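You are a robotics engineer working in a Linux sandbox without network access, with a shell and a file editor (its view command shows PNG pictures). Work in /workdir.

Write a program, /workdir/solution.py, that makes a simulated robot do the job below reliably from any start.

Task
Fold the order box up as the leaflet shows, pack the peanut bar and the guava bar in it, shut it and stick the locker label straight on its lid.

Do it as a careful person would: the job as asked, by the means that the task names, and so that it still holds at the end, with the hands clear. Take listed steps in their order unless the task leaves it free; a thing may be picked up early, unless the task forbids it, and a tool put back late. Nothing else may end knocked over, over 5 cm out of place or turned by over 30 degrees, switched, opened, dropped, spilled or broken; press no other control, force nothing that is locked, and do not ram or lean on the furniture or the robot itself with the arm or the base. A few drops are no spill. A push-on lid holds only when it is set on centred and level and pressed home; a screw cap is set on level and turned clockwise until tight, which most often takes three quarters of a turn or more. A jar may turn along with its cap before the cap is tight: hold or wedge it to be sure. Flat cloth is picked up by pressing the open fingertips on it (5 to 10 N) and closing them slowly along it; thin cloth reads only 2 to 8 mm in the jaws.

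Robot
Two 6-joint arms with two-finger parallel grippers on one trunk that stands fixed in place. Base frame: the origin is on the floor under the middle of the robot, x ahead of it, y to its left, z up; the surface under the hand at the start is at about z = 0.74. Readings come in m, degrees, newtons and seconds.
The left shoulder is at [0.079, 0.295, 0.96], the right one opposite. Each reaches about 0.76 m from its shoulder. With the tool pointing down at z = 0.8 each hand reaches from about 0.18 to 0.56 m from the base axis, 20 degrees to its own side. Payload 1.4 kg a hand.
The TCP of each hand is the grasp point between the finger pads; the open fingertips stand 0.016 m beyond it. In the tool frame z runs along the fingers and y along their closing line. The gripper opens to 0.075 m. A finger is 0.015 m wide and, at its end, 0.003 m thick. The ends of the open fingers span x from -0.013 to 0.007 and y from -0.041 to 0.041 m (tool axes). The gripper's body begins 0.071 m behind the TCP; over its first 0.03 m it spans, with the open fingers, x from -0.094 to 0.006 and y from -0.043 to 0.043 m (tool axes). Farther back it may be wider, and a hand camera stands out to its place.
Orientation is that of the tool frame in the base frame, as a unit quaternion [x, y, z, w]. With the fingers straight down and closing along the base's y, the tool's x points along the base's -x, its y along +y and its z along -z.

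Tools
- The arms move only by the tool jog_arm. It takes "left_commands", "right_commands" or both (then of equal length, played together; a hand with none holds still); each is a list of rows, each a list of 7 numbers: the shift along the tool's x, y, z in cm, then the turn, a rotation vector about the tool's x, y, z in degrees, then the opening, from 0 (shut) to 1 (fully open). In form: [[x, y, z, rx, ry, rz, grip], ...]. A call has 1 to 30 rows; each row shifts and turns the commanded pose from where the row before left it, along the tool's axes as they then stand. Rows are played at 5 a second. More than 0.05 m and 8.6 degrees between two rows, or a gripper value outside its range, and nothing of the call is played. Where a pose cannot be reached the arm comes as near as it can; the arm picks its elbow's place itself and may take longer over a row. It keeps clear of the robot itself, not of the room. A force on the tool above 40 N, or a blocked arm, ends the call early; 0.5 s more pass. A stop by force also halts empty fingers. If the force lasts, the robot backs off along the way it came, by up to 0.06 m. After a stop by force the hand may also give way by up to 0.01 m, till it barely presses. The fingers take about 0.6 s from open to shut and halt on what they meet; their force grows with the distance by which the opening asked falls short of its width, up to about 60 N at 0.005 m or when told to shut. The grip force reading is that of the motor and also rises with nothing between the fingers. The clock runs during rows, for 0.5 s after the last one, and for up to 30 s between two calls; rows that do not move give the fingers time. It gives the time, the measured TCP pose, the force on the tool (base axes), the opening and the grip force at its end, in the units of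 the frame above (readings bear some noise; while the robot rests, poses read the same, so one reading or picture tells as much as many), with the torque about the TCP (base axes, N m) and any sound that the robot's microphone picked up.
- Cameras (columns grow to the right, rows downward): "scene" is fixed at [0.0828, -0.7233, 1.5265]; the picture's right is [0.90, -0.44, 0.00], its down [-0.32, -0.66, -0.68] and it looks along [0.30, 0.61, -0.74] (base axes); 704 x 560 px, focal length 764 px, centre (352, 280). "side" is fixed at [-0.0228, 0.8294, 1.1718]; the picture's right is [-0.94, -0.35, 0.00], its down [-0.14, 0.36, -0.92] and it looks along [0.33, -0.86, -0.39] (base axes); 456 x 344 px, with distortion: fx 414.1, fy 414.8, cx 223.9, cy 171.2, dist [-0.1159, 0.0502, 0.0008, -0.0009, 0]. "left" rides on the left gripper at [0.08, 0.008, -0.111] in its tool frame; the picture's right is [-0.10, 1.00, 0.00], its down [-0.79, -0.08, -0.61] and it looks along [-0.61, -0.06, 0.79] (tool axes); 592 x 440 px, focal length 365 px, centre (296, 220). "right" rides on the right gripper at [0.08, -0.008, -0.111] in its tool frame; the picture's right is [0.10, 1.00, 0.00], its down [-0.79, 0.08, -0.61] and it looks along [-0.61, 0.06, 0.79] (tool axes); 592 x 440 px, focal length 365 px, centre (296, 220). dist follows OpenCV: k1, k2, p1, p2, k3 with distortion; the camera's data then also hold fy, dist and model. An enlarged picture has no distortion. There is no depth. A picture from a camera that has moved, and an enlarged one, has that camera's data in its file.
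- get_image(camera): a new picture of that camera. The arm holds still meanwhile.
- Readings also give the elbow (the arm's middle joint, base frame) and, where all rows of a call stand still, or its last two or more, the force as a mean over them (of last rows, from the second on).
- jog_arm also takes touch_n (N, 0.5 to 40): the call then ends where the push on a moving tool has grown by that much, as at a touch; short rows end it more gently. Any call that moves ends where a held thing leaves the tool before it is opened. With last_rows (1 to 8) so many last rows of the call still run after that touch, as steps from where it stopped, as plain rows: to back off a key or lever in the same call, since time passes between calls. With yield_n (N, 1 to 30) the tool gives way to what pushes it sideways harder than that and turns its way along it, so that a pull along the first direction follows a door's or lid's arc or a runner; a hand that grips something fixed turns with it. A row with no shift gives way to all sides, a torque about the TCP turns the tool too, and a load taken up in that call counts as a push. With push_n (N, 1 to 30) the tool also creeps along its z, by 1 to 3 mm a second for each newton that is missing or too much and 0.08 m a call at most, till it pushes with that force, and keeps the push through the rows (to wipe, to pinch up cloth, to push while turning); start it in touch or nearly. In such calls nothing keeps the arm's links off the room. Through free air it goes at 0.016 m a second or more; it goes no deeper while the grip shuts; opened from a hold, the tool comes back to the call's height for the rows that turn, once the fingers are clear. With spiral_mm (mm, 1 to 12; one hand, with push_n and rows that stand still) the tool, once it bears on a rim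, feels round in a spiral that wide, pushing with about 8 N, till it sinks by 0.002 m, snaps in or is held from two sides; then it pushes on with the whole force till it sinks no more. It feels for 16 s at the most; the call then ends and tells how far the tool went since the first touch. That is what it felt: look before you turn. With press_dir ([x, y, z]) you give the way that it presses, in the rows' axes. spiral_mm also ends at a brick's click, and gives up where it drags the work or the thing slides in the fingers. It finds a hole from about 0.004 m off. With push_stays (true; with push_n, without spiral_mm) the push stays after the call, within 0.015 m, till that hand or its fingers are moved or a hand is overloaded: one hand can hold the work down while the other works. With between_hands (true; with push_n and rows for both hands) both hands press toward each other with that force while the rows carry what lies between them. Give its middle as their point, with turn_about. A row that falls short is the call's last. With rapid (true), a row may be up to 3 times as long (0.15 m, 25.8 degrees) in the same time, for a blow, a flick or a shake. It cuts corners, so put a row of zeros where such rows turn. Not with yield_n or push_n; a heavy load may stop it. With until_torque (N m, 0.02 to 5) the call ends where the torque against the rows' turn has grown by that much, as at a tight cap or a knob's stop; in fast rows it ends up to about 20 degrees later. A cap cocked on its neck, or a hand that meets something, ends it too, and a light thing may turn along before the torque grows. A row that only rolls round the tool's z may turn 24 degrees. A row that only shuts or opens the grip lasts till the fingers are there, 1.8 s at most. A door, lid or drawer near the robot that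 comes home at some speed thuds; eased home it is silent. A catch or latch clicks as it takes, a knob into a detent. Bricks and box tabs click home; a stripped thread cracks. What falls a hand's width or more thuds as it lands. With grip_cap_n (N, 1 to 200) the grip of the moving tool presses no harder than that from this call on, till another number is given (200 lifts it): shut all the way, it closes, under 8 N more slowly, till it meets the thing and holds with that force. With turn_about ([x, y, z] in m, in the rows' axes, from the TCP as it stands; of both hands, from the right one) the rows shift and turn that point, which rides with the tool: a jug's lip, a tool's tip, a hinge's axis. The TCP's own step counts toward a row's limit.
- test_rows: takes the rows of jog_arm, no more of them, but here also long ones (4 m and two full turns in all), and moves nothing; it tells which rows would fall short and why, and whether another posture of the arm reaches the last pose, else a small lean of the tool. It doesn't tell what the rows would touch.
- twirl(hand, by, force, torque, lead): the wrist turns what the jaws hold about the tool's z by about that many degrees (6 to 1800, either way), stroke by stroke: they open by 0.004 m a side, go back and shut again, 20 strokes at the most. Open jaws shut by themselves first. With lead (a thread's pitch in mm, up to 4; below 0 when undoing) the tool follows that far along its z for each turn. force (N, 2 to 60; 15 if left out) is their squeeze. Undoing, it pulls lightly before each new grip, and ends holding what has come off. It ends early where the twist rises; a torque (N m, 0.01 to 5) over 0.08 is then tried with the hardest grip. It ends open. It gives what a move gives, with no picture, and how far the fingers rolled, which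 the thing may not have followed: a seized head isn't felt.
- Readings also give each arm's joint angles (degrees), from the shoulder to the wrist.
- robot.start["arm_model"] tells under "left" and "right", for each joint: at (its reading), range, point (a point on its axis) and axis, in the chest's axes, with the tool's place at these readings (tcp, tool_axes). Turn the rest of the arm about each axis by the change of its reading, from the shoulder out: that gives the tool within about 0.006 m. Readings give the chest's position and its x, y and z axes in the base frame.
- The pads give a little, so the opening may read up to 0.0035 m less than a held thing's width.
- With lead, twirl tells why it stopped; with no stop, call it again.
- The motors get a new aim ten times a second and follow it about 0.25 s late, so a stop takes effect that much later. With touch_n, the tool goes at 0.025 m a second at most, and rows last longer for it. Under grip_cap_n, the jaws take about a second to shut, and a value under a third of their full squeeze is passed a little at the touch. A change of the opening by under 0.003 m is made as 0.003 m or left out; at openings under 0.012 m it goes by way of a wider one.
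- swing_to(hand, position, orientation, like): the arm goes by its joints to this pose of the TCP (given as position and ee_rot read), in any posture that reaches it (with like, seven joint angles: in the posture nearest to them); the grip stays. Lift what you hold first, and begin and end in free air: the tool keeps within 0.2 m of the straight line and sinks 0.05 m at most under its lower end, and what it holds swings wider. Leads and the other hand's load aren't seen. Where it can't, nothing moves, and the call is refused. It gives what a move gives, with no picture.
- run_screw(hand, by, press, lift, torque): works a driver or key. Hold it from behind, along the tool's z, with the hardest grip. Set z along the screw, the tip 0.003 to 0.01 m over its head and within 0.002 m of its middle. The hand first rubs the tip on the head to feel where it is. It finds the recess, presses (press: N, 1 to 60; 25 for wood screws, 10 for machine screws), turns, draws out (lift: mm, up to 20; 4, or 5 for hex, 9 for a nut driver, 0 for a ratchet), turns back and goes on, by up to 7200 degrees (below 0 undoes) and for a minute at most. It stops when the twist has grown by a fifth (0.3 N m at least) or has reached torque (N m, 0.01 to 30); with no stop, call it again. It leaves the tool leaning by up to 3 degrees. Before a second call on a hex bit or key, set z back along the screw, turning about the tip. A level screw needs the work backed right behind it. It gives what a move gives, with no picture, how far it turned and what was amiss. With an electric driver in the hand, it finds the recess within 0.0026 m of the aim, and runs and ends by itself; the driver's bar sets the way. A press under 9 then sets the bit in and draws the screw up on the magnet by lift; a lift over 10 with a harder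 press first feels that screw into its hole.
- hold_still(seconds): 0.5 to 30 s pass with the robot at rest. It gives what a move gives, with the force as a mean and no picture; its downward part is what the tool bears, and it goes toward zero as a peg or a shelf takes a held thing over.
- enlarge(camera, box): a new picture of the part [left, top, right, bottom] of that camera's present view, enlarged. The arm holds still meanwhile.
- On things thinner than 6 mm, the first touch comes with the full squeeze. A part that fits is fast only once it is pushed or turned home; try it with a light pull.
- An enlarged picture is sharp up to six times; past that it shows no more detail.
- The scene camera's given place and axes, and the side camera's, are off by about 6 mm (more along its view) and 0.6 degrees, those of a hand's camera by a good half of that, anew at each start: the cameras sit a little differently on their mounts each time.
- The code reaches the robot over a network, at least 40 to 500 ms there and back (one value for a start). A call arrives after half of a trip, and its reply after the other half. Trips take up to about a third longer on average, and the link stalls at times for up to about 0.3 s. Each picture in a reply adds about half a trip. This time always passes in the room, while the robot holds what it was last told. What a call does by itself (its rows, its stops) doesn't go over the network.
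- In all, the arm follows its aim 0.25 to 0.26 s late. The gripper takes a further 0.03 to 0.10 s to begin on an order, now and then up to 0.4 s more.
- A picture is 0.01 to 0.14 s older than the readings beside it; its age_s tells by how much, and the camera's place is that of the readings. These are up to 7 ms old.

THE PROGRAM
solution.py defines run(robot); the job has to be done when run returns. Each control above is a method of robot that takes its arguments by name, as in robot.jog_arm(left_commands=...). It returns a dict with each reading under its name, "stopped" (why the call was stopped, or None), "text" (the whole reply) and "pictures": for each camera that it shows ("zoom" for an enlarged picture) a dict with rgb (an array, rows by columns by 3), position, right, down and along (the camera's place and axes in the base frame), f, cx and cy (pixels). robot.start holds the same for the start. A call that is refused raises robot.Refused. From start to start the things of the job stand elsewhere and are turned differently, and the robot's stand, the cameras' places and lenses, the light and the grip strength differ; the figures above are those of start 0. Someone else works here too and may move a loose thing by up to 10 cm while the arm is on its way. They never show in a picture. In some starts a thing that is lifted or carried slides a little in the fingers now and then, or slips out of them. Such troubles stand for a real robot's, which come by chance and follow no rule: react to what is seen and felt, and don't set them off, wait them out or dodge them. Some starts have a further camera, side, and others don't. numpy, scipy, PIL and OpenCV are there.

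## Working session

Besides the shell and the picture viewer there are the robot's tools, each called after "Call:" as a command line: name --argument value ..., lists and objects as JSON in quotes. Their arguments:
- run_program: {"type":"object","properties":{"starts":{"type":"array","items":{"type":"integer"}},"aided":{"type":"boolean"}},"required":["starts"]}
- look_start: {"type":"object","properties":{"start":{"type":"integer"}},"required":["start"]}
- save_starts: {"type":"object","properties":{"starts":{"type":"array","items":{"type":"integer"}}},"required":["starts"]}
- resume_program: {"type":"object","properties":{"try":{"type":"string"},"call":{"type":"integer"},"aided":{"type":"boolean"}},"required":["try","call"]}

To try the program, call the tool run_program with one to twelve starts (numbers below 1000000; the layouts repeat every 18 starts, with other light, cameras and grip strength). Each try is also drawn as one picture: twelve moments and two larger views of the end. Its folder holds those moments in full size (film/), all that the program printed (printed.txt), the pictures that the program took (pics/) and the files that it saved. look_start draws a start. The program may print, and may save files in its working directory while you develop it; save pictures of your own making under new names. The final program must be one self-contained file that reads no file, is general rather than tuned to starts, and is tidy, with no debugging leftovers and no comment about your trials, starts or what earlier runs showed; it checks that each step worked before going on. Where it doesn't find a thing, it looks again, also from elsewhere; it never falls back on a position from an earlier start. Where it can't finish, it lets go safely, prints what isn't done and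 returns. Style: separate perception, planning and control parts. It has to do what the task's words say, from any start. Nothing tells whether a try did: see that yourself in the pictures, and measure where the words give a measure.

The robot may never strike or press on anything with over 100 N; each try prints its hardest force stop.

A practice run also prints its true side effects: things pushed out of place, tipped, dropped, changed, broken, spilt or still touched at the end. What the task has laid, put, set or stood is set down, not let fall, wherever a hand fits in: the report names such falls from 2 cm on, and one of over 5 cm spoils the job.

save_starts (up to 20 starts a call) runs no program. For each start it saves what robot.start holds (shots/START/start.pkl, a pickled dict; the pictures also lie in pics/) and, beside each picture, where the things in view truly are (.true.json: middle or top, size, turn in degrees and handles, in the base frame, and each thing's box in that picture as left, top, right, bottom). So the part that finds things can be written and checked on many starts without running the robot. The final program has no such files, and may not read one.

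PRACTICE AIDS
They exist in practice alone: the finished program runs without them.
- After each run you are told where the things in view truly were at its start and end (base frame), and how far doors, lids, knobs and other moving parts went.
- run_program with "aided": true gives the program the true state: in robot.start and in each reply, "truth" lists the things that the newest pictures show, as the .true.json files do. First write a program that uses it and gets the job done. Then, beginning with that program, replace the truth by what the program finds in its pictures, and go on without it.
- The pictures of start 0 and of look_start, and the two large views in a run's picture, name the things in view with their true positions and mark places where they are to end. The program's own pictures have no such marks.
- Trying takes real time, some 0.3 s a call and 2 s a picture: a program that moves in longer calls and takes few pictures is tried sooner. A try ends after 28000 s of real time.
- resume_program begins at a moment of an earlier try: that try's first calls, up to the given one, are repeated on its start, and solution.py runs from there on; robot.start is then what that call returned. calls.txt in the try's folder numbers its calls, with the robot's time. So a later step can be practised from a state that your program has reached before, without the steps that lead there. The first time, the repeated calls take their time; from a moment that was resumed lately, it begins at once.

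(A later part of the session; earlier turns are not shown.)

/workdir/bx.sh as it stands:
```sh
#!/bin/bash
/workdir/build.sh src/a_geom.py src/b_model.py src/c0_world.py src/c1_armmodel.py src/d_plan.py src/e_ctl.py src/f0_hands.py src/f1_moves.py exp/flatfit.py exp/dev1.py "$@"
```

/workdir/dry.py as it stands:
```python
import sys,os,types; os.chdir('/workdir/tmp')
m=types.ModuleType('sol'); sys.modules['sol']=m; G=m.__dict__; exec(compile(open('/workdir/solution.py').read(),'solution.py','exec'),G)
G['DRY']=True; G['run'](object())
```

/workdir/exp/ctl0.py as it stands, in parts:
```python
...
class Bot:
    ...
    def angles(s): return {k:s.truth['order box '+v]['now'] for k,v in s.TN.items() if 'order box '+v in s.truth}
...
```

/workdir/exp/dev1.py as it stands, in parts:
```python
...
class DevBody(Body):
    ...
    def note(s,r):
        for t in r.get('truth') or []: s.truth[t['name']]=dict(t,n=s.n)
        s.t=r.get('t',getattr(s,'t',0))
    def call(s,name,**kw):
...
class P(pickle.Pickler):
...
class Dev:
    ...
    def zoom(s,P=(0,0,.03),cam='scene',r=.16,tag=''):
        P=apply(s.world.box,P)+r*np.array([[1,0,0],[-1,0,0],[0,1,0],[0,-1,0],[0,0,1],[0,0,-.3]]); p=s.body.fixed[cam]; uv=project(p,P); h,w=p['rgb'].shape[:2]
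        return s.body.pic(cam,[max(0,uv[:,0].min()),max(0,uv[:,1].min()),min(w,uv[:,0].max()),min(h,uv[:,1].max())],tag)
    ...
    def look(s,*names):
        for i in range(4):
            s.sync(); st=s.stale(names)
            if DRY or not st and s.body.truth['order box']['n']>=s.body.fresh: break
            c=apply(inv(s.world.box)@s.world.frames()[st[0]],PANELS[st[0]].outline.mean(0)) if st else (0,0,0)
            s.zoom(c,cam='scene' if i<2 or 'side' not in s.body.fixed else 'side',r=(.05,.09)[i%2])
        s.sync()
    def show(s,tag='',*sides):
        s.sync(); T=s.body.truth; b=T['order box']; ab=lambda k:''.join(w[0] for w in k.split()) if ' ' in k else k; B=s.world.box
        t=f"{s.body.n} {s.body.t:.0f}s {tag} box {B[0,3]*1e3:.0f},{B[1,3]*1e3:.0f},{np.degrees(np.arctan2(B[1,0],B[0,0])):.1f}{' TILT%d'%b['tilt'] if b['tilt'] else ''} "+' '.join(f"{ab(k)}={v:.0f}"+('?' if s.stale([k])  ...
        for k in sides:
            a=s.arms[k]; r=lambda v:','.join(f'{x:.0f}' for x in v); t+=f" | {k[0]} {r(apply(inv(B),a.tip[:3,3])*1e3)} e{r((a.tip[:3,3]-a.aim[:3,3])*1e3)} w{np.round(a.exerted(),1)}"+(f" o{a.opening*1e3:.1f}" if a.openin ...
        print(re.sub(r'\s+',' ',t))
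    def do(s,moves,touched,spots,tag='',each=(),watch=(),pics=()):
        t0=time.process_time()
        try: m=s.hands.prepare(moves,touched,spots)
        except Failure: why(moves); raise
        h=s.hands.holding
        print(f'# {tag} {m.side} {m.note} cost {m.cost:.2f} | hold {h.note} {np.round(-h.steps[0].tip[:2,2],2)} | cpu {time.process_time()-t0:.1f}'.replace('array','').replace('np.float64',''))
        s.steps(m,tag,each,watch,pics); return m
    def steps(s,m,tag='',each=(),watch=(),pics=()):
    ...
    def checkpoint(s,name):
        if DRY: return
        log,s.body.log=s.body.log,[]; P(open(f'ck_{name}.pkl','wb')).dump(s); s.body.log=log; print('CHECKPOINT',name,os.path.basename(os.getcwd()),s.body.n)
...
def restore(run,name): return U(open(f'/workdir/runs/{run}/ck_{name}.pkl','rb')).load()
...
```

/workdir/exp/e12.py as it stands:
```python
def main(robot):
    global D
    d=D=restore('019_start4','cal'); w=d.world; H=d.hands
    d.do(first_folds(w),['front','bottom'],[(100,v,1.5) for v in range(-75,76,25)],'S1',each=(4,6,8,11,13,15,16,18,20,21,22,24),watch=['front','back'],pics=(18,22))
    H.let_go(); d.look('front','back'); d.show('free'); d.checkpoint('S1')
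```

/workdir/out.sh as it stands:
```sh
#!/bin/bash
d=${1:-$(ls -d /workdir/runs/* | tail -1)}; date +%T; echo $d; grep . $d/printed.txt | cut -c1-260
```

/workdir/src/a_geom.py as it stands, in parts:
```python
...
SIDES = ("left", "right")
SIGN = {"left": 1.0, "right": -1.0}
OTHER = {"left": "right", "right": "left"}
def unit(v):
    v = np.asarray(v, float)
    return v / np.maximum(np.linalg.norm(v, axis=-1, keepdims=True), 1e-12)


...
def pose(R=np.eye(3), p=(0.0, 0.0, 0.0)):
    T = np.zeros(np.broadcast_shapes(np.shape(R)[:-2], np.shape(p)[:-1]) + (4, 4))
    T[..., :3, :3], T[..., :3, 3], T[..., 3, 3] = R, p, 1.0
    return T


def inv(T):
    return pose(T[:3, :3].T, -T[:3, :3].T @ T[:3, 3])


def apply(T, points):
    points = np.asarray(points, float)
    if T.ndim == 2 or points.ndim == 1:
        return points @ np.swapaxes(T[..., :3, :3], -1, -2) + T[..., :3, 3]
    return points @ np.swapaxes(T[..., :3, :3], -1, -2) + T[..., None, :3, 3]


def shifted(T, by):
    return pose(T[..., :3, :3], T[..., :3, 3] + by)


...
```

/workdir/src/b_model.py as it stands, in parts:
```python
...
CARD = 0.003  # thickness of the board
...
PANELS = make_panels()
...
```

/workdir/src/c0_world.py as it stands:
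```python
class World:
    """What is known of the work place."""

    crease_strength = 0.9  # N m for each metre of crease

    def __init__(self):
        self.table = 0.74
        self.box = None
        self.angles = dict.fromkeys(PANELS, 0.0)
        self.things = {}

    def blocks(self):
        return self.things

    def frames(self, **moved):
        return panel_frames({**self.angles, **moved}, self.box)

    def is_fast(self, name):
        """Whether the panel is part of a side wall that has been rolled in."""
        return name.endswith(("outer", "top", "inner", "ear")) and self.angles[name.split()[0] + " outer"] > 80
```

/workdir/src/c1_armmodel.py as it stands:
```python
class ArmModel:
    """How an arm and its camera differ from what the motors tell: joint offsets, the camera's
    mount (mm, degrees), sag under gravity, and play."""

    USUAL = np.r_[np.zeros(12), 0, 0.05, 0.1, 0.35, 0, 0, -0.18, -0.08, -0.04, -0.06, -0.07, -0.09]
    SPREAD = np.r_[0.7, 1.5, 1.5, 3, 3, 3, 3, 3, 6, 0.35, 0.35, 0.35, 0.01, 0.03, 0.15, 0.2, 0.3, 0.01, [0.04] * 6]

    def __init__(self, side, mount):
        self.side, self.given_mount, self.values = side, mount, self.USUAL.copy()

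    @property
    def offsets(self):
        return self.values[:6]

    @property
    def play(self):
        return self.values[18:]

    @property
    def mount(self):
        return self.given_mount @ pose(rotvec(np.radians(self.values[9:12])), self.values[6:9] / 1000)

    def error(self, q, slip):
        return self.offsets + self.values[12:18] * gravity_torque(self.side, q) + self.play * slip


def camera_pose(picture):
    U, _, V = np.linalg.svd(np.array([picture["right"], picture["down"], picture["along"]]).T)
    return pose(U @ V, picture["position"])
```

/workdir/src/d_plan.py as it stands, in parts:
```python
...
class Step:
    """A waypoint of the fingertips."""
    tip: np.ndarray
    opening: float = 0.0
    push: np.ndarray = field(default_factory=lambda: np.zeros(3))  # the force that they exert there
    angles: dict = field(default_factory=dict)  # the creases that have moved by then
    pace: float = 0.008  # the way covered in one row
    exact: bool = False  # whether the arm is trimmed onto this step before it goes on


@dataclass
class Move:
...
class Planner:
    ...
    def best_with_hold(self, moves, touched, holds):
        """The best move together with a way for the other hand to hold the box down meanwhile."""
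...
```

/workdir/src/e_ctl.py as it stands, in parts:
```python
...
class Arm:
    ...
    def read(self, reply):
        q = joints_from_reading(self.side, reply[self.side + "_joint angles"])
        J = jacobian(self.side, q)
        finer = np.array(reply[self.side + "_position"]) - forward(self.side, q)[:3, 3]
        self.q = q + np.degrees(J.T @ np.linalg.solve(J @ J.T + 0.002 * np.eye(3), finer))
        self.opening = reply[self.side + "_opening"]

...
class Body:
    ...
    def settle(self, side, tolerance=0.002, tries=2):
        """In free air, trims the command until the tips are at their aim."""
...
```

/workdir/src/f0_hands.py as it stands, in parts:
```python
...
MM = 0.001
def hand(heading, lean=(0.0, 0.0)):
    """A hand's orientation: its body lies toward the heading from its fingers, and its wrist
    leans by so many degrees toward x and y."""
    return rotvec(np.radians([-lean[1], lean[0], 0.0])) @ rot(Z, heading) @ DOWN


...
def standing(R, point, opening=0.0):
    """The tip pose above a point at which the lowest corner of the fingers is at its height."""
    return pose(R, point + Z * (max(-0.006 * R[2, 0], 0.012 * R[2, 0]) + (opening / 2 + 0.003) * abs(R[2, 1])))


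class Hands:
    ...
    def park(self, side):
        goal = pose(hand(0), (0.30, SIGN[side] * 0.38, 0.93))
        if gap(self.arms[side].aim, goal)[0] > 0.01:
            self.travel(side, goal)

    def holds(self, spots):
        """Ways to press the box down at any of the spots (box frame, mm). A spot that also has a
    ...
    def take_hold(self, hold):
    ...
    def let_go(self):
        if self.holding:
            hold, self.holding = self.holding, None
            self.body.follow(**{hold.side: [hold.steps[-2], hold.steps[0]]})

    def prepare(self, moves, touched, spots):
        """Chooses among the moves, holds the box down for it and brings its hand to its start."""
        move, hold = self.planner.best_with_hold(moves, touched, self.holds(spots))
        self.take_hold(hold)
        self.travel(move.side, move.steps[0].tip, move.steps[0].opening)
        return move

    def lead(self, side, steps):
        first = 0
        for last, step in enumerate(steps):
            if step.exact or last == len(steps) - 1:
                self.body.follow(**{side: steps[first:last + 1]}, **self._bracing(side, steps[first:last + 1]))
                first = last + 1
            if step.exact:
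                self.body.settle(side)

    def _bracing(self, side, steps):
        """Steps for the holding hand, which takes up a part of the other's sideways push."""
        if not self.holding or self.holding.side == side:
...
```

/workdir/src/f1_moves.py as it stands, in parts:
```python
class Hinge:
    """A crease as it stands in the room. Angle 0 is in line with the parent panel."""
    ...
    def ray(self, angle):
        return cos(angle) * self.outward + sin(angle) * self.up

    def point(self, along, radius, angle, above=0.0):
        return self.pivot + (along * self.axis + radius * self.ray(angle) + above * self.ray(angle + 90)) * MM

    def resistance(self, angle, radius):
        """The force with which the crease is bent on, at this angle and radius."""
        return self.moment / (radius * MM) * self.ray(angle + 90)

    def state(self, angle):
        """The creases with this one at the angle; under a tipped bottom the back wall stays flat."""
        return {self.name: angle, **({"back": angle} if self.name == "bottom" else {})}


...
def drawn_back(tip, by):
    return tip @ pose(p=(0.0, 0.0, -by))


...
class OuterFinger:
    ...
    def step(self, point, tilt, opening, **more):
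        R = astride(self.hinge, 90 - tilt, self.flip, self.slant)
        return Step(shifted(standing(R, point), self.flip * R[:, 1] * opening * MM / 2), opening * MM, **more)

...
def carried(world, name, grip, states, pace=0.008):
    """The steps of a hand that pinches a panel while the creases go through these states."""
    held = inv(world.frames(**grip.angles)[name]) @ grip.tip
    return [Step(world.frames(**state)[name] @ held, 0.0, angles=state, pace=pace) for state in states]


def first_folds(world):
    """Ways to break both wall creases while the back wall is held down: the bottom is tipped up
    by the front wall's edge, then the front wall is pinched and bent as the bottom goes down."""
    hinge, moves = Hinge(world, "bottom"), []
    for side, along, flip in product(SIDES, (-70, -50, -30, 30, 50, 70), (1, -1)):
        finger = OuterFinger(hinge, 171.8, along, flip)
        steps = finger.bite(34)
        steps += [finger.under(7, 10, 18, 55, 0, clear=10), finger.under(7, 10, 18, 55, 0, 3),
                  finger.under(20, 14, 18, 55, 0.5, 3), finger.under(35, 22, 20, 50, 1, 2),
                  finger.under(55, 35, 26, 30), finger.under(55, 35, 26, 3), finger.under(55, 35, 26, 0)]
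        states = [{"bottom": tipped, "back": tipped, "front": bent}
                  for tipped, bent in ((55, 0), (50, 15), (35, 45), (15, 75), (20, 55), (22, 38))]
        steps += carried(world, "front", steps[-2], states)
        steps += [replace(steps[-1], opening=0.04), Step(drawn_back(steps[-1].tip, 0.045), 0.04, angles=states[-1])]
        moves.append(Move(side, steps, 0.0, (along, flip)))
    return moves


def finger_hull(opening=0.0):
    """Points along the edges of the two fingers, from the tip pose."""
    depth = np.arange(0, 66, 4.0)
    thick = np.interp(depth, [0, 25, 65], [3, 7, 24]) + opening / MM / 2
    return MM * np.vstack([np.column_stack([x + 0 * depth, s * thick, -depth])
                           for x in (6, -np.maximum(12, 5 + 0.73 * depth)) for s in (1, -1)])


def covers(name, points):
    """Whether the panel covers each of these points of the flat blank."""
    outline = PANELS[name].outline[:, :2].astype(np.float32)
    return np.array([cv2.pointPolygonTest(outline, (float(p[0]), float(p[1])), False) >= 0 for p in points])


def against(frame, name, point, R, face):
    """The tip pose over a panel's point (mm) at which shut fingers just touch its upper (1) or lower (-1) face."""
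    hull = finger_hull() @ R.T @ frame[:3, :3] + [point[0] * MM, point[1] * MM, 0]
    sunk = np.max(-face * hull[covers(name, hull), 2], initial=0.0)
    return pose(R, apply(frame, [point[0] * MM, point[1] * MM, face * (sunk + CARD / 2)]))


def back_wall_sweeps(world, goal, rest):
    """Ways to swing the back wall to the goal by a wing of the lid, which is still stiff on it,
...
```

Call:
resume_program --try "030_start4" --call 57 --aided true

```text
start 4: the program ran to its end; ended at 147 s after 17 calls; force stops 0; side effects: ob box right roll is still touched; picture: runs/032_start4/film.png
truly, at the start (base frame, m): order box middle [0.365, 0.065, 0.741], turned -96.0 degrees; peanut bar middle [0.58, 0.353, 0.748], turned 123.0 degrees; order box inside top [0.369, 0.064, 0.743], turned -96.0 degrees; guava bar middle [0.319, 0.309, 0.748], turned 105.0 degrees; locker label middle [0.524, -0.265, 0.815], turned -123.0 degrees; order box right front ear middle [0.269, -0.04, 0.741], turned to -0.0 degrees (shut 90.0, open 0.0); order box right outer wall middle [0.352, -0.057, 0.741], turned to -0.0 degrees (shut 90.0, open 0.0); order box right wall top middle [0.348, -0.089, 0.741], turned to 0.0 degrees (shut 90.0, open 0.0); order box right inner wall middle [0.345, -0.121, 0.741], turned to 0.0 degrees (shut 90.0, open 0.0); order box front wall middle [0.281, 0.074, 0.741], turned to 0.0 degrees (shut 90.0, open 0.0); order box left front ear middle [0.294, 0.188, 0.741], turned to -0.0 degrees (shut 90.0, open 0.0); order box left inner wall middle [0.386, 0.25, 0.741], turned to 0.0 degrees (shut 90.0, open 0.0); order box left wall top middle [0.382, 0.219, 0.741], turned to 0.0 degrees (shut 90.0, open 0.0); order box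 left outer wall middle [0.379, 0.186, 0.741], turned to -0.0 degrees (shut 90.0, open 0.0); order box right back ear middle [0.436, -0.059, 0.741], turned to 0.0 degrees (shut 90.0, open 0.0); order box back wall middle [0.45, 0.055, 0.741], turned to -0.0 degrees (shut 90.0, open 0.0)
truly, at the end (base frame, m): order box middle [0.365, 0.068, 0.742], turned -96.0 degrees; peanut bar middle [0.58, 0.353, 0.748], turned 123.0 degrees; order box inside top [0.369, 0.068, 0.743], turned -96.0 degrees; guava bar middle [0.319, 0.309, 0.748], turned 105.0 degrees; locker label middle [0.524, -0.265, 0.815], turned -123.0 degrees; order box right wall top middle [0.347, -0.086, 0.741], turned to -0.4 degrees (shut 90.0, open 0.0); order box right inner wall middle [0.344, -0.117, 0.742], turned to 1.4 degrees (shut 90.0, open 0.0); order box right outer wall middle [0.351, -0.054, 0.742], turned to -0.0 degrees (shut 90.0, open 0.0); order box right back ear middle [0.434, -0.055, 0.751], turned to 0.8 degrees (shut 90.0, open 0.0); order box right front ear middle [0.273, -0.037, 0.757], turned to 0.3 degrees (shut 90.0, open 0.0); order box left lid wing middle [0.538, 0.153, 0.781], turned to 1.0 degrees (shut 90.0, open 0.0); order box left back ear middle [0.459, 0.173, 0.751], turned to -0.1 degrees (shut 90.0, open 0.0); order box left wall top middle [0.382, 0.222, 0.742], turned to 0.2 degrees (shut 90.0, open 0.0); order box left inner wall middle [0.385, 0.254, 0.742], turned to 0.2 degrees (shut 90.0, open 0.0); order box left outer wall middle [0.378, 0.19, 0.742], turned to 0.4 degrees (shut 90.0, open 0.0); order box right lid wing middle [0.515, -0.053, 0.781], turned to 0.0 degrees (shut 90.0, open 0.0)
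truly, parts that move: order box right front ear turns from 90 (shut) to 0 (open) degrees: -0 at the start, -0 to 0.3 on the way, 0.3 at the end; order box right outer wall turns from 90 (shut) to 0 (open) degrees: -0 at the start, -0 to 5.2 on the way, -0 at the end; order box right wall top turns from 90 (shut) to 0 (open) degrees: 0 at the start, -0.4 to 6.5 on the way, -0.4 at the end; order box right inner wall turns from 90 (shut) to 0 (open) degrees: 0 at the start, 0 to 1.4 on the way, 1.4 at the end; order box front wall turns from 90 (shut) to 0 (open) degrees: 0 at the start, 0 to 71.1 on the way, 34.1 at the end; order box left front ear turns from 90 (shut) to 0 (open) degrees: -0 at the start, -0.2 to -0 on the way, -0.2 at the end; order box left inner wall turns from 90 (shut) to 0 (open) degrees: 0 at the start, 0 to 0.2 on the way, 0.2 at the end; order box left wall top turns from 90 (shut) to 0 (open) degrees: 0 at the start, 0 to 0.2 on the way, 0.2 at the end
```

```bash
cd /workdir && ./out.sh
```

```text
06:37:01
/workdir/runs/032_start4
# S2 left (0, 30) cost 4.71 | hold (10, -146, 1.5, 0) [-0.07 -0.64] | cpu 0.3
62 131s S23 box 365,68,-6.0 TILT1 front=34? back=23 lw=1 ro=1 | l 189,98,17 e-2,-2,2 w[ 0.4 -0. 0.1]
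63 133s S25 box 359,66,-6.5 TILT12 front=34? back=30 lw=4 ro=5 rt=6 bottom=29 | l 163,104,94 e-1,-0,6 w[-0.9 -0.6 -0.5]
65 136s S27 box 365,68,-6.4 front=34? back=20 lw=1 ri=1 | l 59,98,130 e-7,-2,1 w[ 0.1 0. -0.4]
66 138s S29 box 365,68,-6.4 front=34 back=20? lw=1? ri=1 | l -21,100,107 e-8,-1,-1 w[-0. 0.5 -0.2]
67 139s S210 box 365,68,-6.5 front=34 back=20? lw=1? ri=1 | l -50,101,81 e-8,-0,-1 w[ 0.4 0. -0.5]
69 141s S211 box 365,68,-6.5 front=34 back=20? lw=1? ri=1 | l -69,102,46 e-6,1,-2 w[ 0.3 -0. -0.5]
74 146s S217 box 365,68,-6.0 front=34? back=20? lw=1 ri=1 | l 98,151,126 e1,0,0 w[-0.4 0.2 -0.1]
CHECKPOINT S2 032_start4 74
```

```bash
cd /workdir && cat > exp/e14.py <<'E'
def main(robot):
    global D
    d=D=restore('030_start4','S1'); w=d.world; H=d.hands
    w.angles['bottom']=0; T=['lid','left wing','right wing']
    d.do(back_wall_sweeps(w,100,50),T,[(u,v,1.5,a) for u,a in ((-10,90),(0,0)) for v in (-50,-20,20,50)],'S2a',each=(3,5,7,8),watch=['back','lid'],pics=(8,))
    d.do(back_wall_sweeps(w,160,85),T,[(10,v,1.5,0) for v in (-190,190)],'S2',each=(3,5,7,9,10),watch=['back','lid'],pics=(10,))
    d.checkpoint('S2')
E
./bx.sh exp/e14.py; python3 dry.py
```

```text
# S2a left (0, 30) cost 1.94 | hold (-10, 20, 1.5, 90) [-0.64  0.07] | cpu 0.5
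# S2 right (30, 15) cost 0.35 | hold (10, 190, 1.5, 0) [0.04 0.34] | cpu 0.6
```

Call:
resume_program --try "030_start4" --call 57 --aided true

```text
start 4: the program ran to its end; ended at 174 s after 29 calls; force stops 0; side effects: ob box right inner is still touched; picture: runs/033_start4/film.png
truly, at the start (base frame, m): order box middle [0.365, 0.065, 0.741], turned -96.0 degrees; peanut bar middle [0.58, 0.353, 0.748], turned 123.0 degrees; order box inside top [0.369, 0.064, 0.743], turned -96.0 degrees; guava bar middle [0.319, 0.309, 0.748], turned 105.0 degrees; locker label middle [0.524, -0.265, 0.815], turned -123.0 degrees; order box right front ear middle [0.269, -0.04, 0.741], turned to -0.0 degrees (shut 90.0, open 0.0); order box right outer wall middle [0.352, -0.057, 0.741], turned to -0.0 degrees (shut 90.0, open 0.0); order box right wall top middle [0.348, -0.089, 0.741], turned to 0.0 degrees (shut 90.0, open 0.0); order box right inner wall middle [0.345, -0.121, 0.741], turned to 0.0 degrees (shut 90.0, open 0.0); order box front wall middle [0.281, 0.074, 0.741], turned to 0.0 degrees (shut 90.0, open 0.0); order box left front ear middle [0.294, 0.188, 0.741], turned to -0.0 degrees (shut 90.0, open 0.0); order box left inner wall middle [0.386, 0.25, 0.741], turned to 0.0 degrees (shut 90.0, open 0.0); order box left wall top middle [0.382, 0.219, 0.741], turned to 0.0 degrees (shut 90.0, open 0.0); order box left outer wall middle [0.379, 0.186, 0.741], turned to -0.0 degrees (shut 90.0, open 0.0); order box right back ear middle [0.436, -0.059, 0.741], turned to 0.0 degrees (shut 90.0, open 0.0); order box back wall middle [0.45, 0.055, 0.741], turned to -0.0 degrees (shut 90.0, open 0.0)
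truly, at the end (base frame, m): order box middle [0.364, 0.067, 0.742], turned -97.0 degrees; peanut bar middle [0.58, 0.353, 0.748], turned 123.0 degrees; order box inside top [0.368, 0.067, 0.743], turned -97.0 degrees; guava bar middle [0.319, 0.309, 0.748], turned 105.0 degrees; locker label middle [0.524, -0.265, 0.815], turned -123.0 degrees; order box right inner wall middle [0.342, -0.118, 0.741], turned to 0.2 degrees (shut 90.0, open 0.0); order box right wall top middle [0.346, -0.086, 0.741], turned to -0.2 degrees (shut 90.0, open 0.0); order box left lid wing middle [0.449, 0.16, 0.853], turned to 19.1 degrees (shut 90.0, open 0.0); order box right outer wall middle [0.35, -0.054, 0.742], turned to -0.0 degrees (shut 90.0, open 0.0); order box right back ear middle [0.415, -0.054, 0.768], turned to -1.2 degrees (shut 90.0, open 0.0); order box left back ear middle [0.442, 0.174, 0.768], turned to -1.2 degrees (shut 90.0, open 0.0); order box right front ear middle [0.272, -0.037, 0.757], turned to -0.0 degrees (shut 90.0, open 0.0); order box right lid wing middle [0.431, -0.045, 0.853], turned to 0.0 degrees (shut 90.0, open 0.0); order box left wall top middle [0.383, 0.221, 0.742], turned to -0.0 degrees (shut 90.0, open 0.0); order box left inner wall middle [0.386, 0.253, 0.742], turned to -0.0 degrees (shut 90.0, open 0.0); order box left outer wall middle [0.379, 0.189, 0.742], turned to 0.0 degrees (shut 90.0, open 0.0)
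truly, parts that move: order box right front ear turns from 90 (shut) to 0 (open) degrees: -0 at the start, -0 to -0 on the way, -0 at the end; order box right outer wall turns from 90 (shut) to 0 (open) degrees: -0 at the start, -0 to 2.4 on the way, -0 at the end; order box right wall top turns from 90 (shut) to 0 (open) degrees: 0 at the start, -0.2 to 1 on the way, -0.2 at the end; order box right inner wall turns from 90 (shut) to 0 (open) degrees: 0 at the start, 0 to 0.7 on the way, 0.2 at the end; order box front wall turns from 90 (shut) to 0 (open) degrees: 0 at the start, 0 to 34.8 on the way, 34.5 at the end; order box left front ear turns from 90 (shut) to 0 (open) degrees: -0 at the start, -0 to -0 on the way, -0 at the end; order box left inner wall turns from 90 (shut) to 0 (open) degrees: 0 at the start, 0 to 0 on the way, -0 at the end; order box left wall top turns from 90 (shut) to 0 (open) degrees: 0 at the start, 0 to 0 on the way, -0 at the end
```

```bash
cd /workdir && ./out.sh
```

```text
06:39:18
/workdir/runs/033_start4
# S2a left (0, 30) cost 1.94 | hold (-10, 20, 1.5, 90) [-0.64  0.07] | cpu 0.4
62 134s S2a3 box 364,67,-6.9 front=34 back=24 lw=2 | l 188,102,15 e-2,-1,-0 w[ 0.9 -0.6 0.4]
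63 136s S2a5 box 364,67,-6.9 front=34 back=43 lid=3 lw=11 | l 165,110,75 e0,7,-4 w[-0.6 -1.5 0.7]
64 138s S2a7 box 364,67,-6.9 front=34 back=69 lid=6 lw=37 | l 87,108,123 e3,5,-3 w[-1.4 -1.2 0.5]
66 139s S2a8 box 364,67,-6.9 front=34 back=90 lid=6 lw=33 | l 45,108,126 e3,5,-2 w[-1.6 -1.4 -0.2]
67 144s S2a13 box 364,67,-7.1 front=34 back=40 lw=16 | l 179,155,63 e-0,1,-1 w[-0.7 0.3 0.1]
# S2 left (-30, 15) cost 0.38 | hold (10, -190, 1.5, 0) [-0.06 -0.5 ] | cpu 0.2
76 160s S23 box 364,67,-7.0 front=34? back=41 lw=17 | l 162,106,77 e-0,-1,2 w[-0.1 -0.1 -0.2]
77 162s S25 box 364,67,-7.1 TILT4 front=34? back=66 lid=2 lw=25 ro=2 rt=1 | l 98,104,125 e-1,-2,3 w[-0.8 0.2 -0.3]
78 164s S27 box 364,67,-7.0 TILT3 front=34? back=66? lid=4 lw=32 rbe=-1 ro=2 | l 19,107,122 e3,2,0 w[-1.4 -0.7 -0.9]
79 166s S29 box 364,67,-7.0 front=34? back=66? lid=8 lw=29 rbe=-2 | l -43,106,78 e3,2,1 w[-0.9 -1. -2.4]
81 167s S210 box 364,67,-7.0 front=34? back=66? lid=24 lbe=-5 lw=41 rbe=-5 | l -56,105,45 e8,0,3 w[-1.3 -1. -3.4]
86 172s S216 box 364,67,-7.0 front=34? back=66? lid=24? lbe=-1 lw=19 rbe=-1 | l 82,156,126 e-1,1,-1 w[-0.1 -0. -0. ]
CHECKPOINT S2 033_start4 86
```

```bash
cd /workdir
python3 - <<'E'
p='src/f1_moves.py'; s=open(p).read()
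a=s.index('def covers(')
s=s[:a]+'''def against(frame, name, tip, away, face=-1):
    """The tip pose, backed away just so far that shut fingers stay off the panel's lower (-1) or upper face."""
    corners = cv2.convexHull(PANELS[name].outline[:, :2].astype(np.float32))[:, 0]
    edges = np.roll(corners, -1, axis=0) - corners
    inward = np.column_stack([-edges[:, 1], edges[:, 0]])
    shifts = np.outer(np.arange(0, 0.07, 0.001), away)
    hull = apply(inv(frame) @ tip, finger_hull()) + (shifts @ frame[:3, :3])[:, None]
    covered = (hull[..., :2] @ inward.T >= (corners * inward).sum(axis=1)).all(axis=-1)
    return shifted(tip, shifts[np.argmin((covered & (face * hull[..., 2] < CARD / 2)).any(axis=1))])


def pushing(world, hinge, R, along, radius, angle, effort=1.0, clear=0.0, face=-1, **more):
    """The step at which shut fingers bear on a panel at this angle, at about this radius."""
    away = face * hinge.ray(max(angle, 90) + 90)
    tip = standing(R, hinge.point(along, radius * min(1.0, 0.3 + angle / 100), angle))
    tip = against(world.frames(**hinge.state(angle))[hinge.name], hinge.name, tip, away, face)
    return Step(shifted(tip, clear * MM * away), 0.0, -face * effort * hinge.resistance(angle, radius), hinge.state(angle), **more)
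'''
open(p,'w').write(s)
E
cat > exp/e15.py <<'E'
def main(robot):
    global D
    d=D=restore('033_start4','S2'); w=d.world; H=d.hands
    w.angles.update(back=75,lid=7); d.body.truth['order box back wall']['now']=75; d.body.truth['order box lid']['now']=7
    h=Hinge(w,'front'); ms=[]; a0=w.angles['front']
    for side,hd,ln,al in product(SIDES,range(-180,180,30),[(x,y) for x in (-10,-25) for y in (-25,0,25)],(-40,40)):
        R=w.box[:3,:3]@hand(hd,ln); P=lambda *a,**k:pushing(w,h,R,al,45,*a,**k)
        s0=P(a0,0,10); st=[Step(shifted(s0.tip,.04*Z)),s0,P(a0,0)]+[P(a) for a in (55,75,95,115,130,140)]
        ms.append(Move(side,st,0,(hd,ln,al)))
    m=d.do(ms,['front','left front ear','right front ear'],[(10,v,1.5,0) for v in (-190,190)]+[(20,v,1.5,90) for v in (-110,110)],'S3',each=(3,5,7),watch=['front'],pics=(7,))
    s=m.steps[-1]
    for f in (5,10,15,20):
        a=w.angles['front']; s=pushing(w,h,s.tip[:3,:3],m.note[2],45,a+3); s.push=f*unit(h.ray(a+90)-Z)
        H.lead(m.side,[s]); d.look('front'); d.show(f'F{f}',m.side)
    d.zoom()
    H.lead(m.side,[pushing(w,h,s.tip[:3,:3],m.note[2],45,a,e,c) for a,e,c in ((150,1,0),(130,.6,0),(110,.3,0),(90,0,0),(75,0,10))]); d.look('front'); d.show('rest',m.side)
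    d.checkpoint('S3')
E
./bx.sh exp/e15.py; python3 dry.py
```

```text
# S3 left (-60, (-10, 25), -40) cost -0.14 | hold (10, -190, 1.5, 0) [-0.06 -0.5 ] | cpu 0.4
93 172s F5 box 364,67,-7.0 front=140? back=75? lid=7? lbe=-1 lw=19 rbe=-1 | l -23,-41,32 e-1,-1,1 w[ 1.8 -0.3 -4.9]
94 172s F10 box 364,67,-7.0 front=140? back=75? lid=7? lbe=-1 lw=19 rbe=-1 | l -23,-41,32 e-1,-1,1 w[ 3.5 -0.5 -9.6]
95 172s F15 box 364,67,-7.0 front=140? back=75? lid=7? lbe=-1 lw=19 rbe=-1 | l -23,-41,32 e-1,-1,1 w[ 5.2 -0.7 -14.3]
96 172s F20 box 364,67,-7.0 front=140? back=75? lid=7? lbe=-1 lw=19 rbe=-1 | l -23,-41,32 e-1,-1,1 w[ 6.9 -0.9 -19. ]
98 172s rest box 364,67,-7.0 front=140? back=75? lid=7? lbe=-1 lw=19 rbe=-1 | l -90,-39,46 e1,1,-0 w[-0. 0. 0.2]
```

Call:
resume_program --try "033_start4" --call 86 --aided true

```text
start 4: the program ran to its end; ended at 197 s after 12 calls; force stops 0; side effects: ob box right inner is still touched; picture: runs/034_start4/film.png
truly, at the start (base frame, m): order box middle [0.365, 0.065, 0.741], turned -96.0 degrees; peanut bar middle [0.58, 0.353, 0.748], turned 123.0 degrees; order box inside top [0.369, 0.064, 0.743], turned -96.0 degrees; guava bar middle [0.319, 0.309, 0.748], turned 105.0 degrees; locker label middle [0.524, -0.265, 0.815], turned -123.0 degrees; order box right front ear middle [0.269, -0.04, 0.741], turned to -0.0 degrees (shut 90.0, open 0.0); order box right outer wall middle [0.352, -0.057, 0.741], turned to -0.0 degrees (shut 90.0, open 0.0); order box right wall top middle [0.348, -0.089, 0.741], turned to 0.0 degrees (shut 90.0, open 0.0); order box right inner wall middle [0.345, -0.121, 0.741], turned to 0.0 degrees (shut 90.0, open 0.0); order box front wall middle [0.281, 0.074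, 0.741], turned to 0.0 degrees (shut 90.0, open 0.0); order box left front ear middle [0.294, 0.188, 0.741], turned to -0.0 degrees (shut 90.0, open 0.0); order box left inner wall middle [0.386, 0.25, 0.741], turned to 0.0 degrees (shut 90.0, open 0.0); order box left wall top middle [0.382, 0.219, 0.741], turned to 0.0 degrees (shut 90.0, open 0.0); order box left outer wall middle [0.379, 0.186, 0.741], turned to -0.0 degrees (shut 90.0, open 0.0); order box right back ear middle [0.436, -0.059, 0.741], turned to 0.0 degrees (shut 90.0, open 0.0); order box back wall middle [0.45, 0.055, 0.741], turned to -0.0 degrees (shut 90.0, open 0.0)
truly, at the end (base frame, m): order box middle [0.367, 0.067, 0.742], turned -97.0 degrees; peanut bar middle [0.58, 0.353, 0.748], turned 123.0 degrees; order box inside top [0.371, 0.067, 0.743], turned -97.0 degrees; guava bar middle [0.319, 0.309, 0.748], turned 105.0 degrees; locker label middle [0.524, -0.265, 0.815], turned -123.0 degrees; order box right inner wall middle [0.342, -0.118, 0.741], turned to 0.2 degrees (shut 90.0, open 0.0); order box right wall top middle [0.347, -0.086, 0.741], turned to -0.2 degrees (shut 90.0, open 0.0); order box front wall middle [0.308, 0.075, 0.77], turned to 83.8 degrees (shut 90.0, open 0.0); order box right outer wall middle [0.351, -0.054, 0.742], turned to -0.0 degrees (shut 90.0, open 0.0); order box right front ear middle [0.29, -0.038, 0.769], turned to -6.6 degrees (shut 90.0, open 0.0); order box right back ear middle [0.416, -0.055, 0.768], turned to -1.2 degrees (shut 90.0, open 0.0); order box left front ear middle [0.32, 0.189, 0.769], turned to -6.6 degrees (shut 90.0, open 0.0); order box right lid wing middle [0.432, -0.045, 0.853], turned to 0.0 degrees (shut 90.0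, open 0.0); order box back wall middle [0.431, 0.059, 0.769], turned to 73.6 degrees (shut 90.0, open 0.0); order box lid middle [0.446, 0.057, 0.852], turned to 9.1 degrees (shut 90.0, open 0.0); order box left outer wall middle [0.382, 0.189, 0.742], turned to -0.0 degrees (shut 90.0, open 0.0)
truly, parts that move: order box right front ear turns from 90 (shut) to 0 (open) degrees: -0 at the start, -17 to -0 on the way, -6.6 at the end; order box right outer wall turns from 90 (shut) to 0 (open) degrees: -0 at the start, -0 to 2.4 on the way, -0 at the end; order box right wall top turns from 90 (shut) to 0 (open) degrees: 0 at the start, -0.2 to 1 on the way, -0.2 at the end; order box right inner wall turns from 90 (shut) to 0 (open) degrees: 0 at the start, 0 to 0.7 on the way, 0.2 at the end; order box front wall turns from 90 (shut) to 0 (open) degrees: 0 at the start, 0 to 145 on the way, 83.8 at the end; order box left front ear turns from 90 (shut) to 0 (open) degrees: -0 at the start, -17 to -0 on the way, -6.6 at the end; order box left inner wall turns from 90 (shut) to 0 (open) degrees: 0 at the start, 0 to 0 on the way, -0 at the end; order box left wall top turns from 90 (shut) to 0 (open) degrees: 0 at the start, 0 to 0 on the way, -0 at the end
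```

```bash
cd /workdir && ./out.sh
```

```text
06:42:30
/workdir/runs/034_start4
# S3 left (-60, (-10, 25), -40) cost -0.14 | hold (10, -190, 1.5, 0) [-0.06 -0.5 ] | cpu 0.2
88 182s S33 box 364,67,-6.7 front=55 back=74 lid=9 lbe=-1? lw=19? rbe=-1 | l -97,-39,38 e2,-0,3 w[ 3.3 -1.9 -1.5]
89 184s S35 box 366,67,-7.5 front=92 back=74 lid=9 lbe=-1? lw=19? rbe=-1 | l -61,-39,50 e2,2,1 w[ 3.4 -1.1 -1.3]
91 186s S37 box 367,67,-7.5 front=127 back=74 lid=9 lbe=-1? lw=19? rbe=-1 | l -34,-39,38 e-2,2,-1 w[ 2.9 -0.7 -2.4]
92 187s S38 box 367,67,-7.5 front=135 back=74 lid=9 lbe=-1? lw=19? rbe=-1 | l -29,-39,34 e-3,2,0 w[ 2.7 -0.9 -3.8]
93 188s F5 box 367,67,-7.5 front=136 back=74 lid=9 lfe=-2 lbe=-1? lw=19? rfe=-2 rbe=-1 | l -29,-39,33 e-3,2,-0 w[ 2.3 -0.7 -5.4]
94 190s F10 box 367,67,-7.5 front=139 back=74 lid=9 lfe=-4 lbe=-1? lw=19? rfe=-4 rbe=-1 | l -27,-38,31 e-2,3,-2 w[ 3.9 -0.7 -9.1]
95 191s F15 box 367,67,-7.5 front=142 back=74 lid=9 lfe=-9 lbe=-1? lw=19? rfe=-9 rbe=-1 | l -25,-38,29 e-1,3,-2 w[ 5.3 -0.8 -13.6]
96 192s F20 box 367,67,-7.5 front=145 back=74 lid=9 lfe=-16 lbe=-1? lw=19? rfe=-16 rbe=-1 | l -24,-37,26 e-1,3,-3 w[ 6.5 -0.9 -18.2]
98 196s rest box 367,67,-7.5 front=84 back=74 lid=9 lfe=-7 lbe=-1? lw=19? rfe=-7 rbe=-1 | l -91,-41,47 e1,-0,0 w[ 0.1 -0.3 -0.5]
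CHECKPOINT S3 034_start4 98
```

```bash
cd /workdir && cat > exp/e16.py <<'E'
def main(robot):
    global D
    d=D=restore('033_start4','S2'); w=d.world; H=d.hands
    w.angles.update(back=75,lid=7); d.body.truth['order box back wall']['now']=75; d.body.truth['order box lid']['now']=7
    h=Hinge(w,'front'); ms=[]; a0=w.angles['front']
    for side,hd,ln,al in product(SIDES,range(-180,180,30),[(x,y) for x in (-10,-25) for y in (-25,0,25)],(-40,40)):
        R=w.box[:3,:3]@hand(hd,ln); P=lambda *a,**k:pushing(w,h,R,al,45,*a,**k)
        s0=P(a0,0,10); st=[Step(shifted(s0.tip,.04*Z)),s0,P(a0,0)]
        ms.append(Move(side,st+[P(140)],0,(hd,ln,al)))
    m=H.prepare(ms,['front','left front ear','right front ear'],[(10,v,1.5,0) for v in (-190,190)]); H.lead(m.side,m.steps[1:3])
    R=m.steps[0].tip[:3,:3]; al=m.note[2]
    for wait,f in ((0,1),(0,1),(30,1),(0,2),(20,2),(0,3)):
        h=Hinge(w,'front')
        H.lead(m.side,[P(a) for a in (55,75,95,115,130,142) if a>w.angles['front']]+[P(142,f)]); d.look('front'); d.show(f'max {wait} {f}')
        if wait: d.body.call('hold_still',seconds=wait); d.look('front'); d.show('waited')
        H.lead(m.side,[P(a,e,c) for a,e,c in ((130,.8,0),(110,.5,0),(90,0,0),(70,0,12))]); d.look('front'); d.show('rest')
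E
./bx.sh exp/e16.py; python3 dry.py | tail -1
```

```text
102 172s rest box 364,67,-7.0 front=34? back=75? lid=7? lbe=-1 lw=19 rbe=-1
```

Call:
resume_program --try "033_start4" --call 86 --aided true

```text
start 4: the program ran to its end; ended at 274 s after 16 calls; force stops 0; side effects: ob box right inner is still touched; picture: runs/035_start4/film.png
truly, at the start (base frame, m): order box middle [0.365, 0.065, 0.741], turned -96.0 degrees; peanut bar middle [0.58, 0.353, 0.748], turned 123.0 degrees; order box inside top [0.369, 0.064, 0.743], turned -96.0 degrees; guava bar middle [0.319, 0.309, 0.748], turned 105.0 degrees; locker label middle [0.524, -0.265, 0.815], turned -123.0 degrees; order box right front ear middle [0.269, -0.04, 0.741], turned to -0.0 degrees (shut 90.0, open 0.0); order box right outer wall middle [0.352, -0.057, 0.741], turned to -0.0 degrees (shut 90.0, open 0.0); order box right wall top middle [0.348, -0.089, 0.741], turned to 0.0 degrees (shut 90.0, open 0.0); order box right inner wall middle [0.345, -0.121, 0.741], turned to 0.0 degrees (shut 90.0, open 0.0); order box front wall middle [0.281, 0.074, 0.741], turned to 0.0 degrees (shut 90.0, open 0.0); order box left front ear middle [0.294, 0.188, 0.741], turned to -0.0 degrees (shut 90.0, open 0.0); order box left inner wall middle [0.386, 0.25, 0.741], turned to 0.0 degrees (shut 90.0, open 0.0); order box left wall top middle [0.382, 0.219, 0.741], turned to 0.0 degrees (shut 90.0, open 0.0); order box left outer wall middle [0.379, 0.186, 0.741], turned to -0.0 degrees (shut 90.0, open 0.0); order box right back ear middle [0.436, -0.059, 0.741], turned to 0.0 degrees (shut 90.0, open 0.0); order box back wall middle [0.45, 0.055, 0.741], turned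 to -0.0 degrees (shut 90.0, open 0.0)
truly, at the end (base frame, m): order box middle [0.368, 0.068, 0.742], turned -98.0 degrees; peanut bar middle [0.58, 0.353, 0.748], turned 123.0 degrees; order box inside top [0.372, 0.067, 0.743], turned -98.0 degrees; guava bar middle [0.319, 0.309, 0.748], turned 105.0 degrees; locker label middle [0.524, -0.265, 0.815], turned -123.0 degrees; order box right inner wall middle [0.343, -0.117, 0.741], turned to 0.2 degrees (shut 90.0, open 0.0); order box right wall top middle [0.347, -0.086, 0.741], turned to -0.2 degrees (shut 90.0, open 0.0); order box front wall middle [0.31, 0.076, 0.77], turned to 84.7 degrees (shut 90.0, open 0.0); order box right outer wall middle [0.351, -0.054, 0.742], turned to -0.0 degrees (shut 90.0, open 0.0); order box right front ear middle [0.294, -0.038, 0.769], turned to -1.2 degrees (shut 90.0, open 0.0); order box right back ear middle [0.417, -0.055, 0.768], turned to -1.2 degrees (shut 90.0, open 0.0); order box left front ear middle [0.325, 0.189, 0.769], turned to -1.2 degrees (shut 90.0, open 0.0); order box right lid wing middle [0.433, -0.046, 0.853], turned to 0.0 degrees (shut 90.0, open 0.0); order box back wall middle [0.432, 0.059, 0.769], turned to 73.6 degrees (shut 90.0, open 0.0); order box left outer wall middle [0.385, 0.189, 0.742], turned to -0.0 degrees (shut 90.0, open 0.0); order box lid middle [0.447, 0.057, 0.852], turned to 9.1 degrees (shut 90.0, open 0.0)
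truly, parts that move: order box right front ear turns from 90 (shut) to 0 (open) degrees: -0 at the start, -11.7 to -0 on the way, -1.2 at the end; order box right outer wall turns from 90 (shut) to 0 (open) degrees: -0 at the start, -0 to -0 on the way, -0 at the end; order box right wall top turns from 90 (shut) to 0 (open) degrees: 0 at the start, -0.2 to 0 on the way, -0.2 at the end; order box right inner wall turns from 90 (shut) to 0 (open) degrees: 0 at the start, 0 to 0.2 on the way, 0.2 at the end; order box front wall turns from 90 (shut) to 0 (open) degrees: 0 at the start, 0 to 142 on the way, 84.7 at the end; order box left front ear turns from 90 (shut) to 0 (open) degrees: -0 at the start, -11.7 to -0 on the way, -1.2 at the end; order box left inner wall turns from 90 (shut) to 0 (open) degrees: 0 at the start, 0 to 0 on the way, -0 at the end; order box left wall top turns from 90 (shut) to 0 (open) degrees: 0 at the start, 0 to 0 on the way, -0 at the end
```

```bash
cd /workdir && ./out.sh | sed 's/back=74 lid=9//; s/lbe.*lw=19?//'
```

```text
06:45:28
/workdir/runs/035_start4
89 185s max 0 1 box 368,68,-7.7 front=136  lfe=-1  rfe=-1 rbe=-1
90 188s rest box 368,68,-7.7 front=70  lfe=-1  rfe=-1 rbe=-1
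91 192s max 0 1 box 368,68,-7.7 front=138  lfe=-4  rfe=-4 rbe=-1
92 195s rest box 368,68,-7.7 front=76  lfe=-1  rfe=-1 rbe=-1
93 198s max 30 1 box 368,68,-7.7 front=138  lfe=-3  rfe=-3 rbe=-1
94 229s waited box 368,68,-7.7 front=139  lfe=-6  rfe=-6 rbe=-1
95 232s rest box 368,68,-7.7 front=83  lfe=-1  rfe=-1 rbe=-1
96 236s max 0 2 box 368,68,-7.9 front=140  lfe=-5  rfe=-5 rbe=-1
97 239s rest box 368,68,-7.9 front=83   rbe=-1
98 243s max 20 2 box 368,68,-7.9 front=140  lfe=-5  rfe=-5 rbe=-1
99 263s waited box 368,68,-7.9 front=142  lfe=-12  rfe=-12 rbe=-1
100 267s rest box 368,68,-7.9 front=85   rbe=-1
101 271s max 0 3 box 368,68,-7.9 front=141  lfe=-8  rfe=-8 rbe=-1
102 274s rest box 368,68,-7.9 front=85  lfe=-1  rfe=-1 rbe=-1
```

```bash
cd /workdir
python3 - <<'E'
p='src/d_plan.py'; s=open(p).read()
s=s.replace("""before it goes on

""","""before it goes on
    dwell: float = 0.0  # the seconds for which it then waits, so that a crease sets

""",1)
open(p,'w').write(s)
p='src/f0_hands.py'; s=open(p).read()
s=s.replace("if step.exact or last ==","if step.exact or step.dwell or last ==")
s=s.replace("""                self.body.settle(side)
""","""                self.body.settle(side)
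            if step.dwell:
                self.body.call("hold_still", seconds=step.dwell)
""")
open(p,'w').write(s)
p='src/f1_moves.py'; s=open(p).read()
a=s.index("        states = [{\"bottom\": tipped"); b=s.index("        moves.append(Move(side, steps, 0.0, (along, flip)))")
s=s[:a]+'''        states = [{"bottom": tipped, "back": tipped, "front": bent}
                  for tipped, bent in ((55, 0), (68, 0), (55, 15), (35, 45), (15, 75), (15, 85), (25, 65), (35, 50))]
        folds = carried(world, "front", steps[-2], states)
        folds[1].dwell = folds[5].dwell = 5.0
        steps += folds
'''+s[b:]
s+='''

SETTING = 9.0  # seconds in which a crease that is held bent loses what it will of its spring
KEPT = 0.6  # the share of its angle that it keeps after that


def span(start, end, stride):
    return np.linspace(start, end, int(abs(end - start) / stride) + 2)


def there_and_back(start, goal, stride=20):
    """The angles through which a crease is bent and let back, and the share of its strength with which it resists."""
    out, home = span(start, goal, stride), span(goal, max(start, KEPT * goal - 8), 1.5 * stride)[1:]
    efforts = np.r_[np.minimum(1, (out - start) / max(12, 0.6 * start)), (home - home[-1]) / (goal - home[-1]) * 0.7]
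    return list(zip(np.r_[out, home], efforts, np.r_[out == goal, 0 * home] * SETTING))


def front_wall_folds(world, goal):
    hinge, moves, course = Hinge(world, "front"), [], there_and_back(world.angles["front"], goal)
    for heading, lean, along in product(range(-180, 180, 30), product((-12, -25), (-25, 0, 25)), (-40, 40)):
        R = world.box[:3, :3] @ hand(heading, lean)
        first, last = (pushing(world, hinge, R, along, 45, course[i][0], 0, 12) for i in (0, -1))
        steps = [Step(shifted(first.tip, 0.045 * Z)), first]
        steps += [pushing(world, hinge, R, along, 45, angle, effort, dwell=dwell) for angle, effort, dwell in course]
        steps += [last, replace(last, tip=shifted(last.tip, 0.04 * Z))]
        moves += [Move(side, steps, 0.0, (heading, lean, along)) for side in SIDES]
    return moves


def back_wall_folds(world, goal):
    """Ways to swing the back wall over by the lid, which is still stiff on it: shut fingers come
    from the side and get behind the tuck flap."""
    hinge, moves, course = Hinge(world, "back"), [], there_and_back(world.angles["back"], goal)
    states = [{"back": angle, "lid": world.angles["lid"] + 7 * effort} for angle, effort, _ in course]
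    frames = [world.frames(**state)["tuck"] for state in states]
    for side, heading, ahead in product(SIDES, range(-150, 180, 30), (0, 15, 30)):
        steps = []
        for (angle, effort, dwell), state, frame in zip(course, states, frames):
            lean = (-ahead * (1 - angle / 180), SIGN[side] * np.interp(angle, [30, 90, 140], [60, 50, 40]))
            tip = pose(world.box[:3, :3] @ hand(heading, lean), apply(frame, [0.245, SIGN[side] * 0.042, 0]))
            steps.append(Step(against(frame, "tuck", tip, -frame[:3, 2]), 0.0, effort * hinge.resistance(angle, 188),
                              state, 0.015, dwell=dwell))
        first, last = (shifted(steps[i].tip, -0.015 * frames[i][:3, 2]) for i in (0, -1))
        aside = 0.055 * SIGN[side] * world.box[:3, 1]
        steps = ([Step(shifted(first, aside + 0.02 * Z)), Step(shifted(first, 0.8 * aside)), Step(first)] + steps
                 + [Step(tip, angles=states[-1], pace=0.015) for tip in (last, shifted(last, aside))])
        moves.append(Move(side, steps, 0.0, (heading, ahead)))
    return moves


def ear_folds(world, name, goal):
    """Ways to sweep an ear round its upright crease with shut fingers; at the back they pass under the wing."""
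    hinge, moves, course = Hinge(world, name), [], there_and_back(world.angles[name], goal, 22)
    side, wall, _ = name.split()
    rear = 1.0 if wall == "back" else -1.0
    frames = [world.frames(**{name: angle})[name] for angle, _, _ in course]
    outward, behind, away = ((35, 45, 55), (0, 12), (15, 28)) if wall == "back" else ((0, 20, 40), (0, 12), (0, 12))
    for heading, out, back, late in product(range(-150, 180, 30), outward, behind, away):
        steps = []
        for (angle, effort, dwell), frame in zip(course, frames):
            lean = (rear * np.interp(angle, [0, 60, 130], [back, -late / 2, -late]),
                    SIGN[side] * np.interp(angle, [50, 130], [out, min(out, 15)]))
            tip = standing(world.box[:3, :3] @ hand(heading, lean), apply(frame, [rear * 0.078, SIGN[side] * 0.124, 0]))
            steps.append(Step(against(frame, name, tip, -frame[:3, 2] * [1, 1, 0]), 0.0,
                              effort * hinge.resistance(angle, 36), {name: angle}, dwell=dwell))
        first, last = (shifted(steps[i].tip, -0.012 * frames[i][:3, 2] * [1, 1, 0]) for i in (0, -1))
        steps = [Step(drawn_back(first, 0.05)), Step(first, exact=True)] + steps
        steps += [Step(tip, angles=steps[-1].angles) for tip in (last, drawn_back(last, 0.05))]
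        moves.append(Move(side, steps, 0.0, (heading, out, back, late)))
    return moves
'''
open(p,'w').write(s)
E
cat > exp/e17.py <<'E'
def main(robot):
    global D
    d=D=restore('019_start4','cal'); w=d.world; H=d.hands
    m=d.do(first_folds(w),['front','bottom'],[(100,v,1.5) for v in range(-75,76,25)],'S1',watch=['front','back'])
    H.let_go(); H.park(OTHER[m.side]); d.look('front','back'); d.show('free',m.side); d.checkpoint('S1')
    k=m.side; held=inv(w.frames()['front'])@d.arms[k].tip
    w.box=pose(p=(.35,0,.7415))
    st=[Step(w.frames(bottom=b,front=f)['front']@held) for b,f in ((15,50),(0,62))]
    H.lead(k,st); d.look('front','back'); d.show('placed',k); w.angles['bottom']=0
    spots=[(10,v,1.5,0) for v in (-190,190)]; F=['front','left front ear','right front ear']
    mv,hold=H.planner.best_with_hold([x for x in front_wall_folds(w,142) if x.side==k],F,H.holds(spots)); H.take_hold(hold)
    H.lead(k,[replace(st[-1],opening=.04),Step(drawn_back(st[-1].tip,.045),.04)]); d.look('front','back'); d.show('released',k)
    d.do(front_wall_folds(w,142),F,spots,'S3',watch=['front','back']); d.checkpoint('S3')
    d.do(back_wall_folds(w,137),['tuck'],spots,'S2',each=(3,5,7,8),watch=['back','lid'],pics=(3,8))
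    d.checkpoint('S2')
    for k in SIDES:
        for e in ('front','back'):
            n=f'{k} {e} ear'; d.do(ear_folds(w,n,150),[n,e],spots,n,each=(5,9),watch=[n,e],pics=(9,))
    d.checkpoint('ears')
E
./bx.sh exp/e17.py; python3 dry.py | grep -v "^[0-9]"
```

```text
# S1 left (30, 1) cost 1.54 | hold (100, -50, 1.5) [ 0.24 -0.24] | cpu 3.8
# S3 left (-90, (-12, 0), 40) cost 0.13 | hold (10, -190, 1.5, 0) [-0.   -0.17] | cpu 0.4
# S2 left (-90, 0) cost 0.28 | hold (10, -190, 1.5, 0) [ 0.   -0.34] | cpu 0.3
# left front ear left (-90, 0, 12, 0) cost -0.25 | hold (10, -190, 1.5, 0) [ 0.   -0.34] | cpu 0.4
# left back ear left (60, 35, 0, 28) cost -0.16 | hold (10, -190, 1.5, 0) [ 0.   -0.34] | cpu 0.2
# right front ear right (90, 20, 0, 0) cost 0.09 | hold (10, 190, 1.5, 0) [-0.    0.17] | cpu 0.4
# right back ear right (60, 55, 0, 28) cost 0.11 | hold (10, 190, 1.5, 0) [-0.    0.17] | cpu 0.1
```

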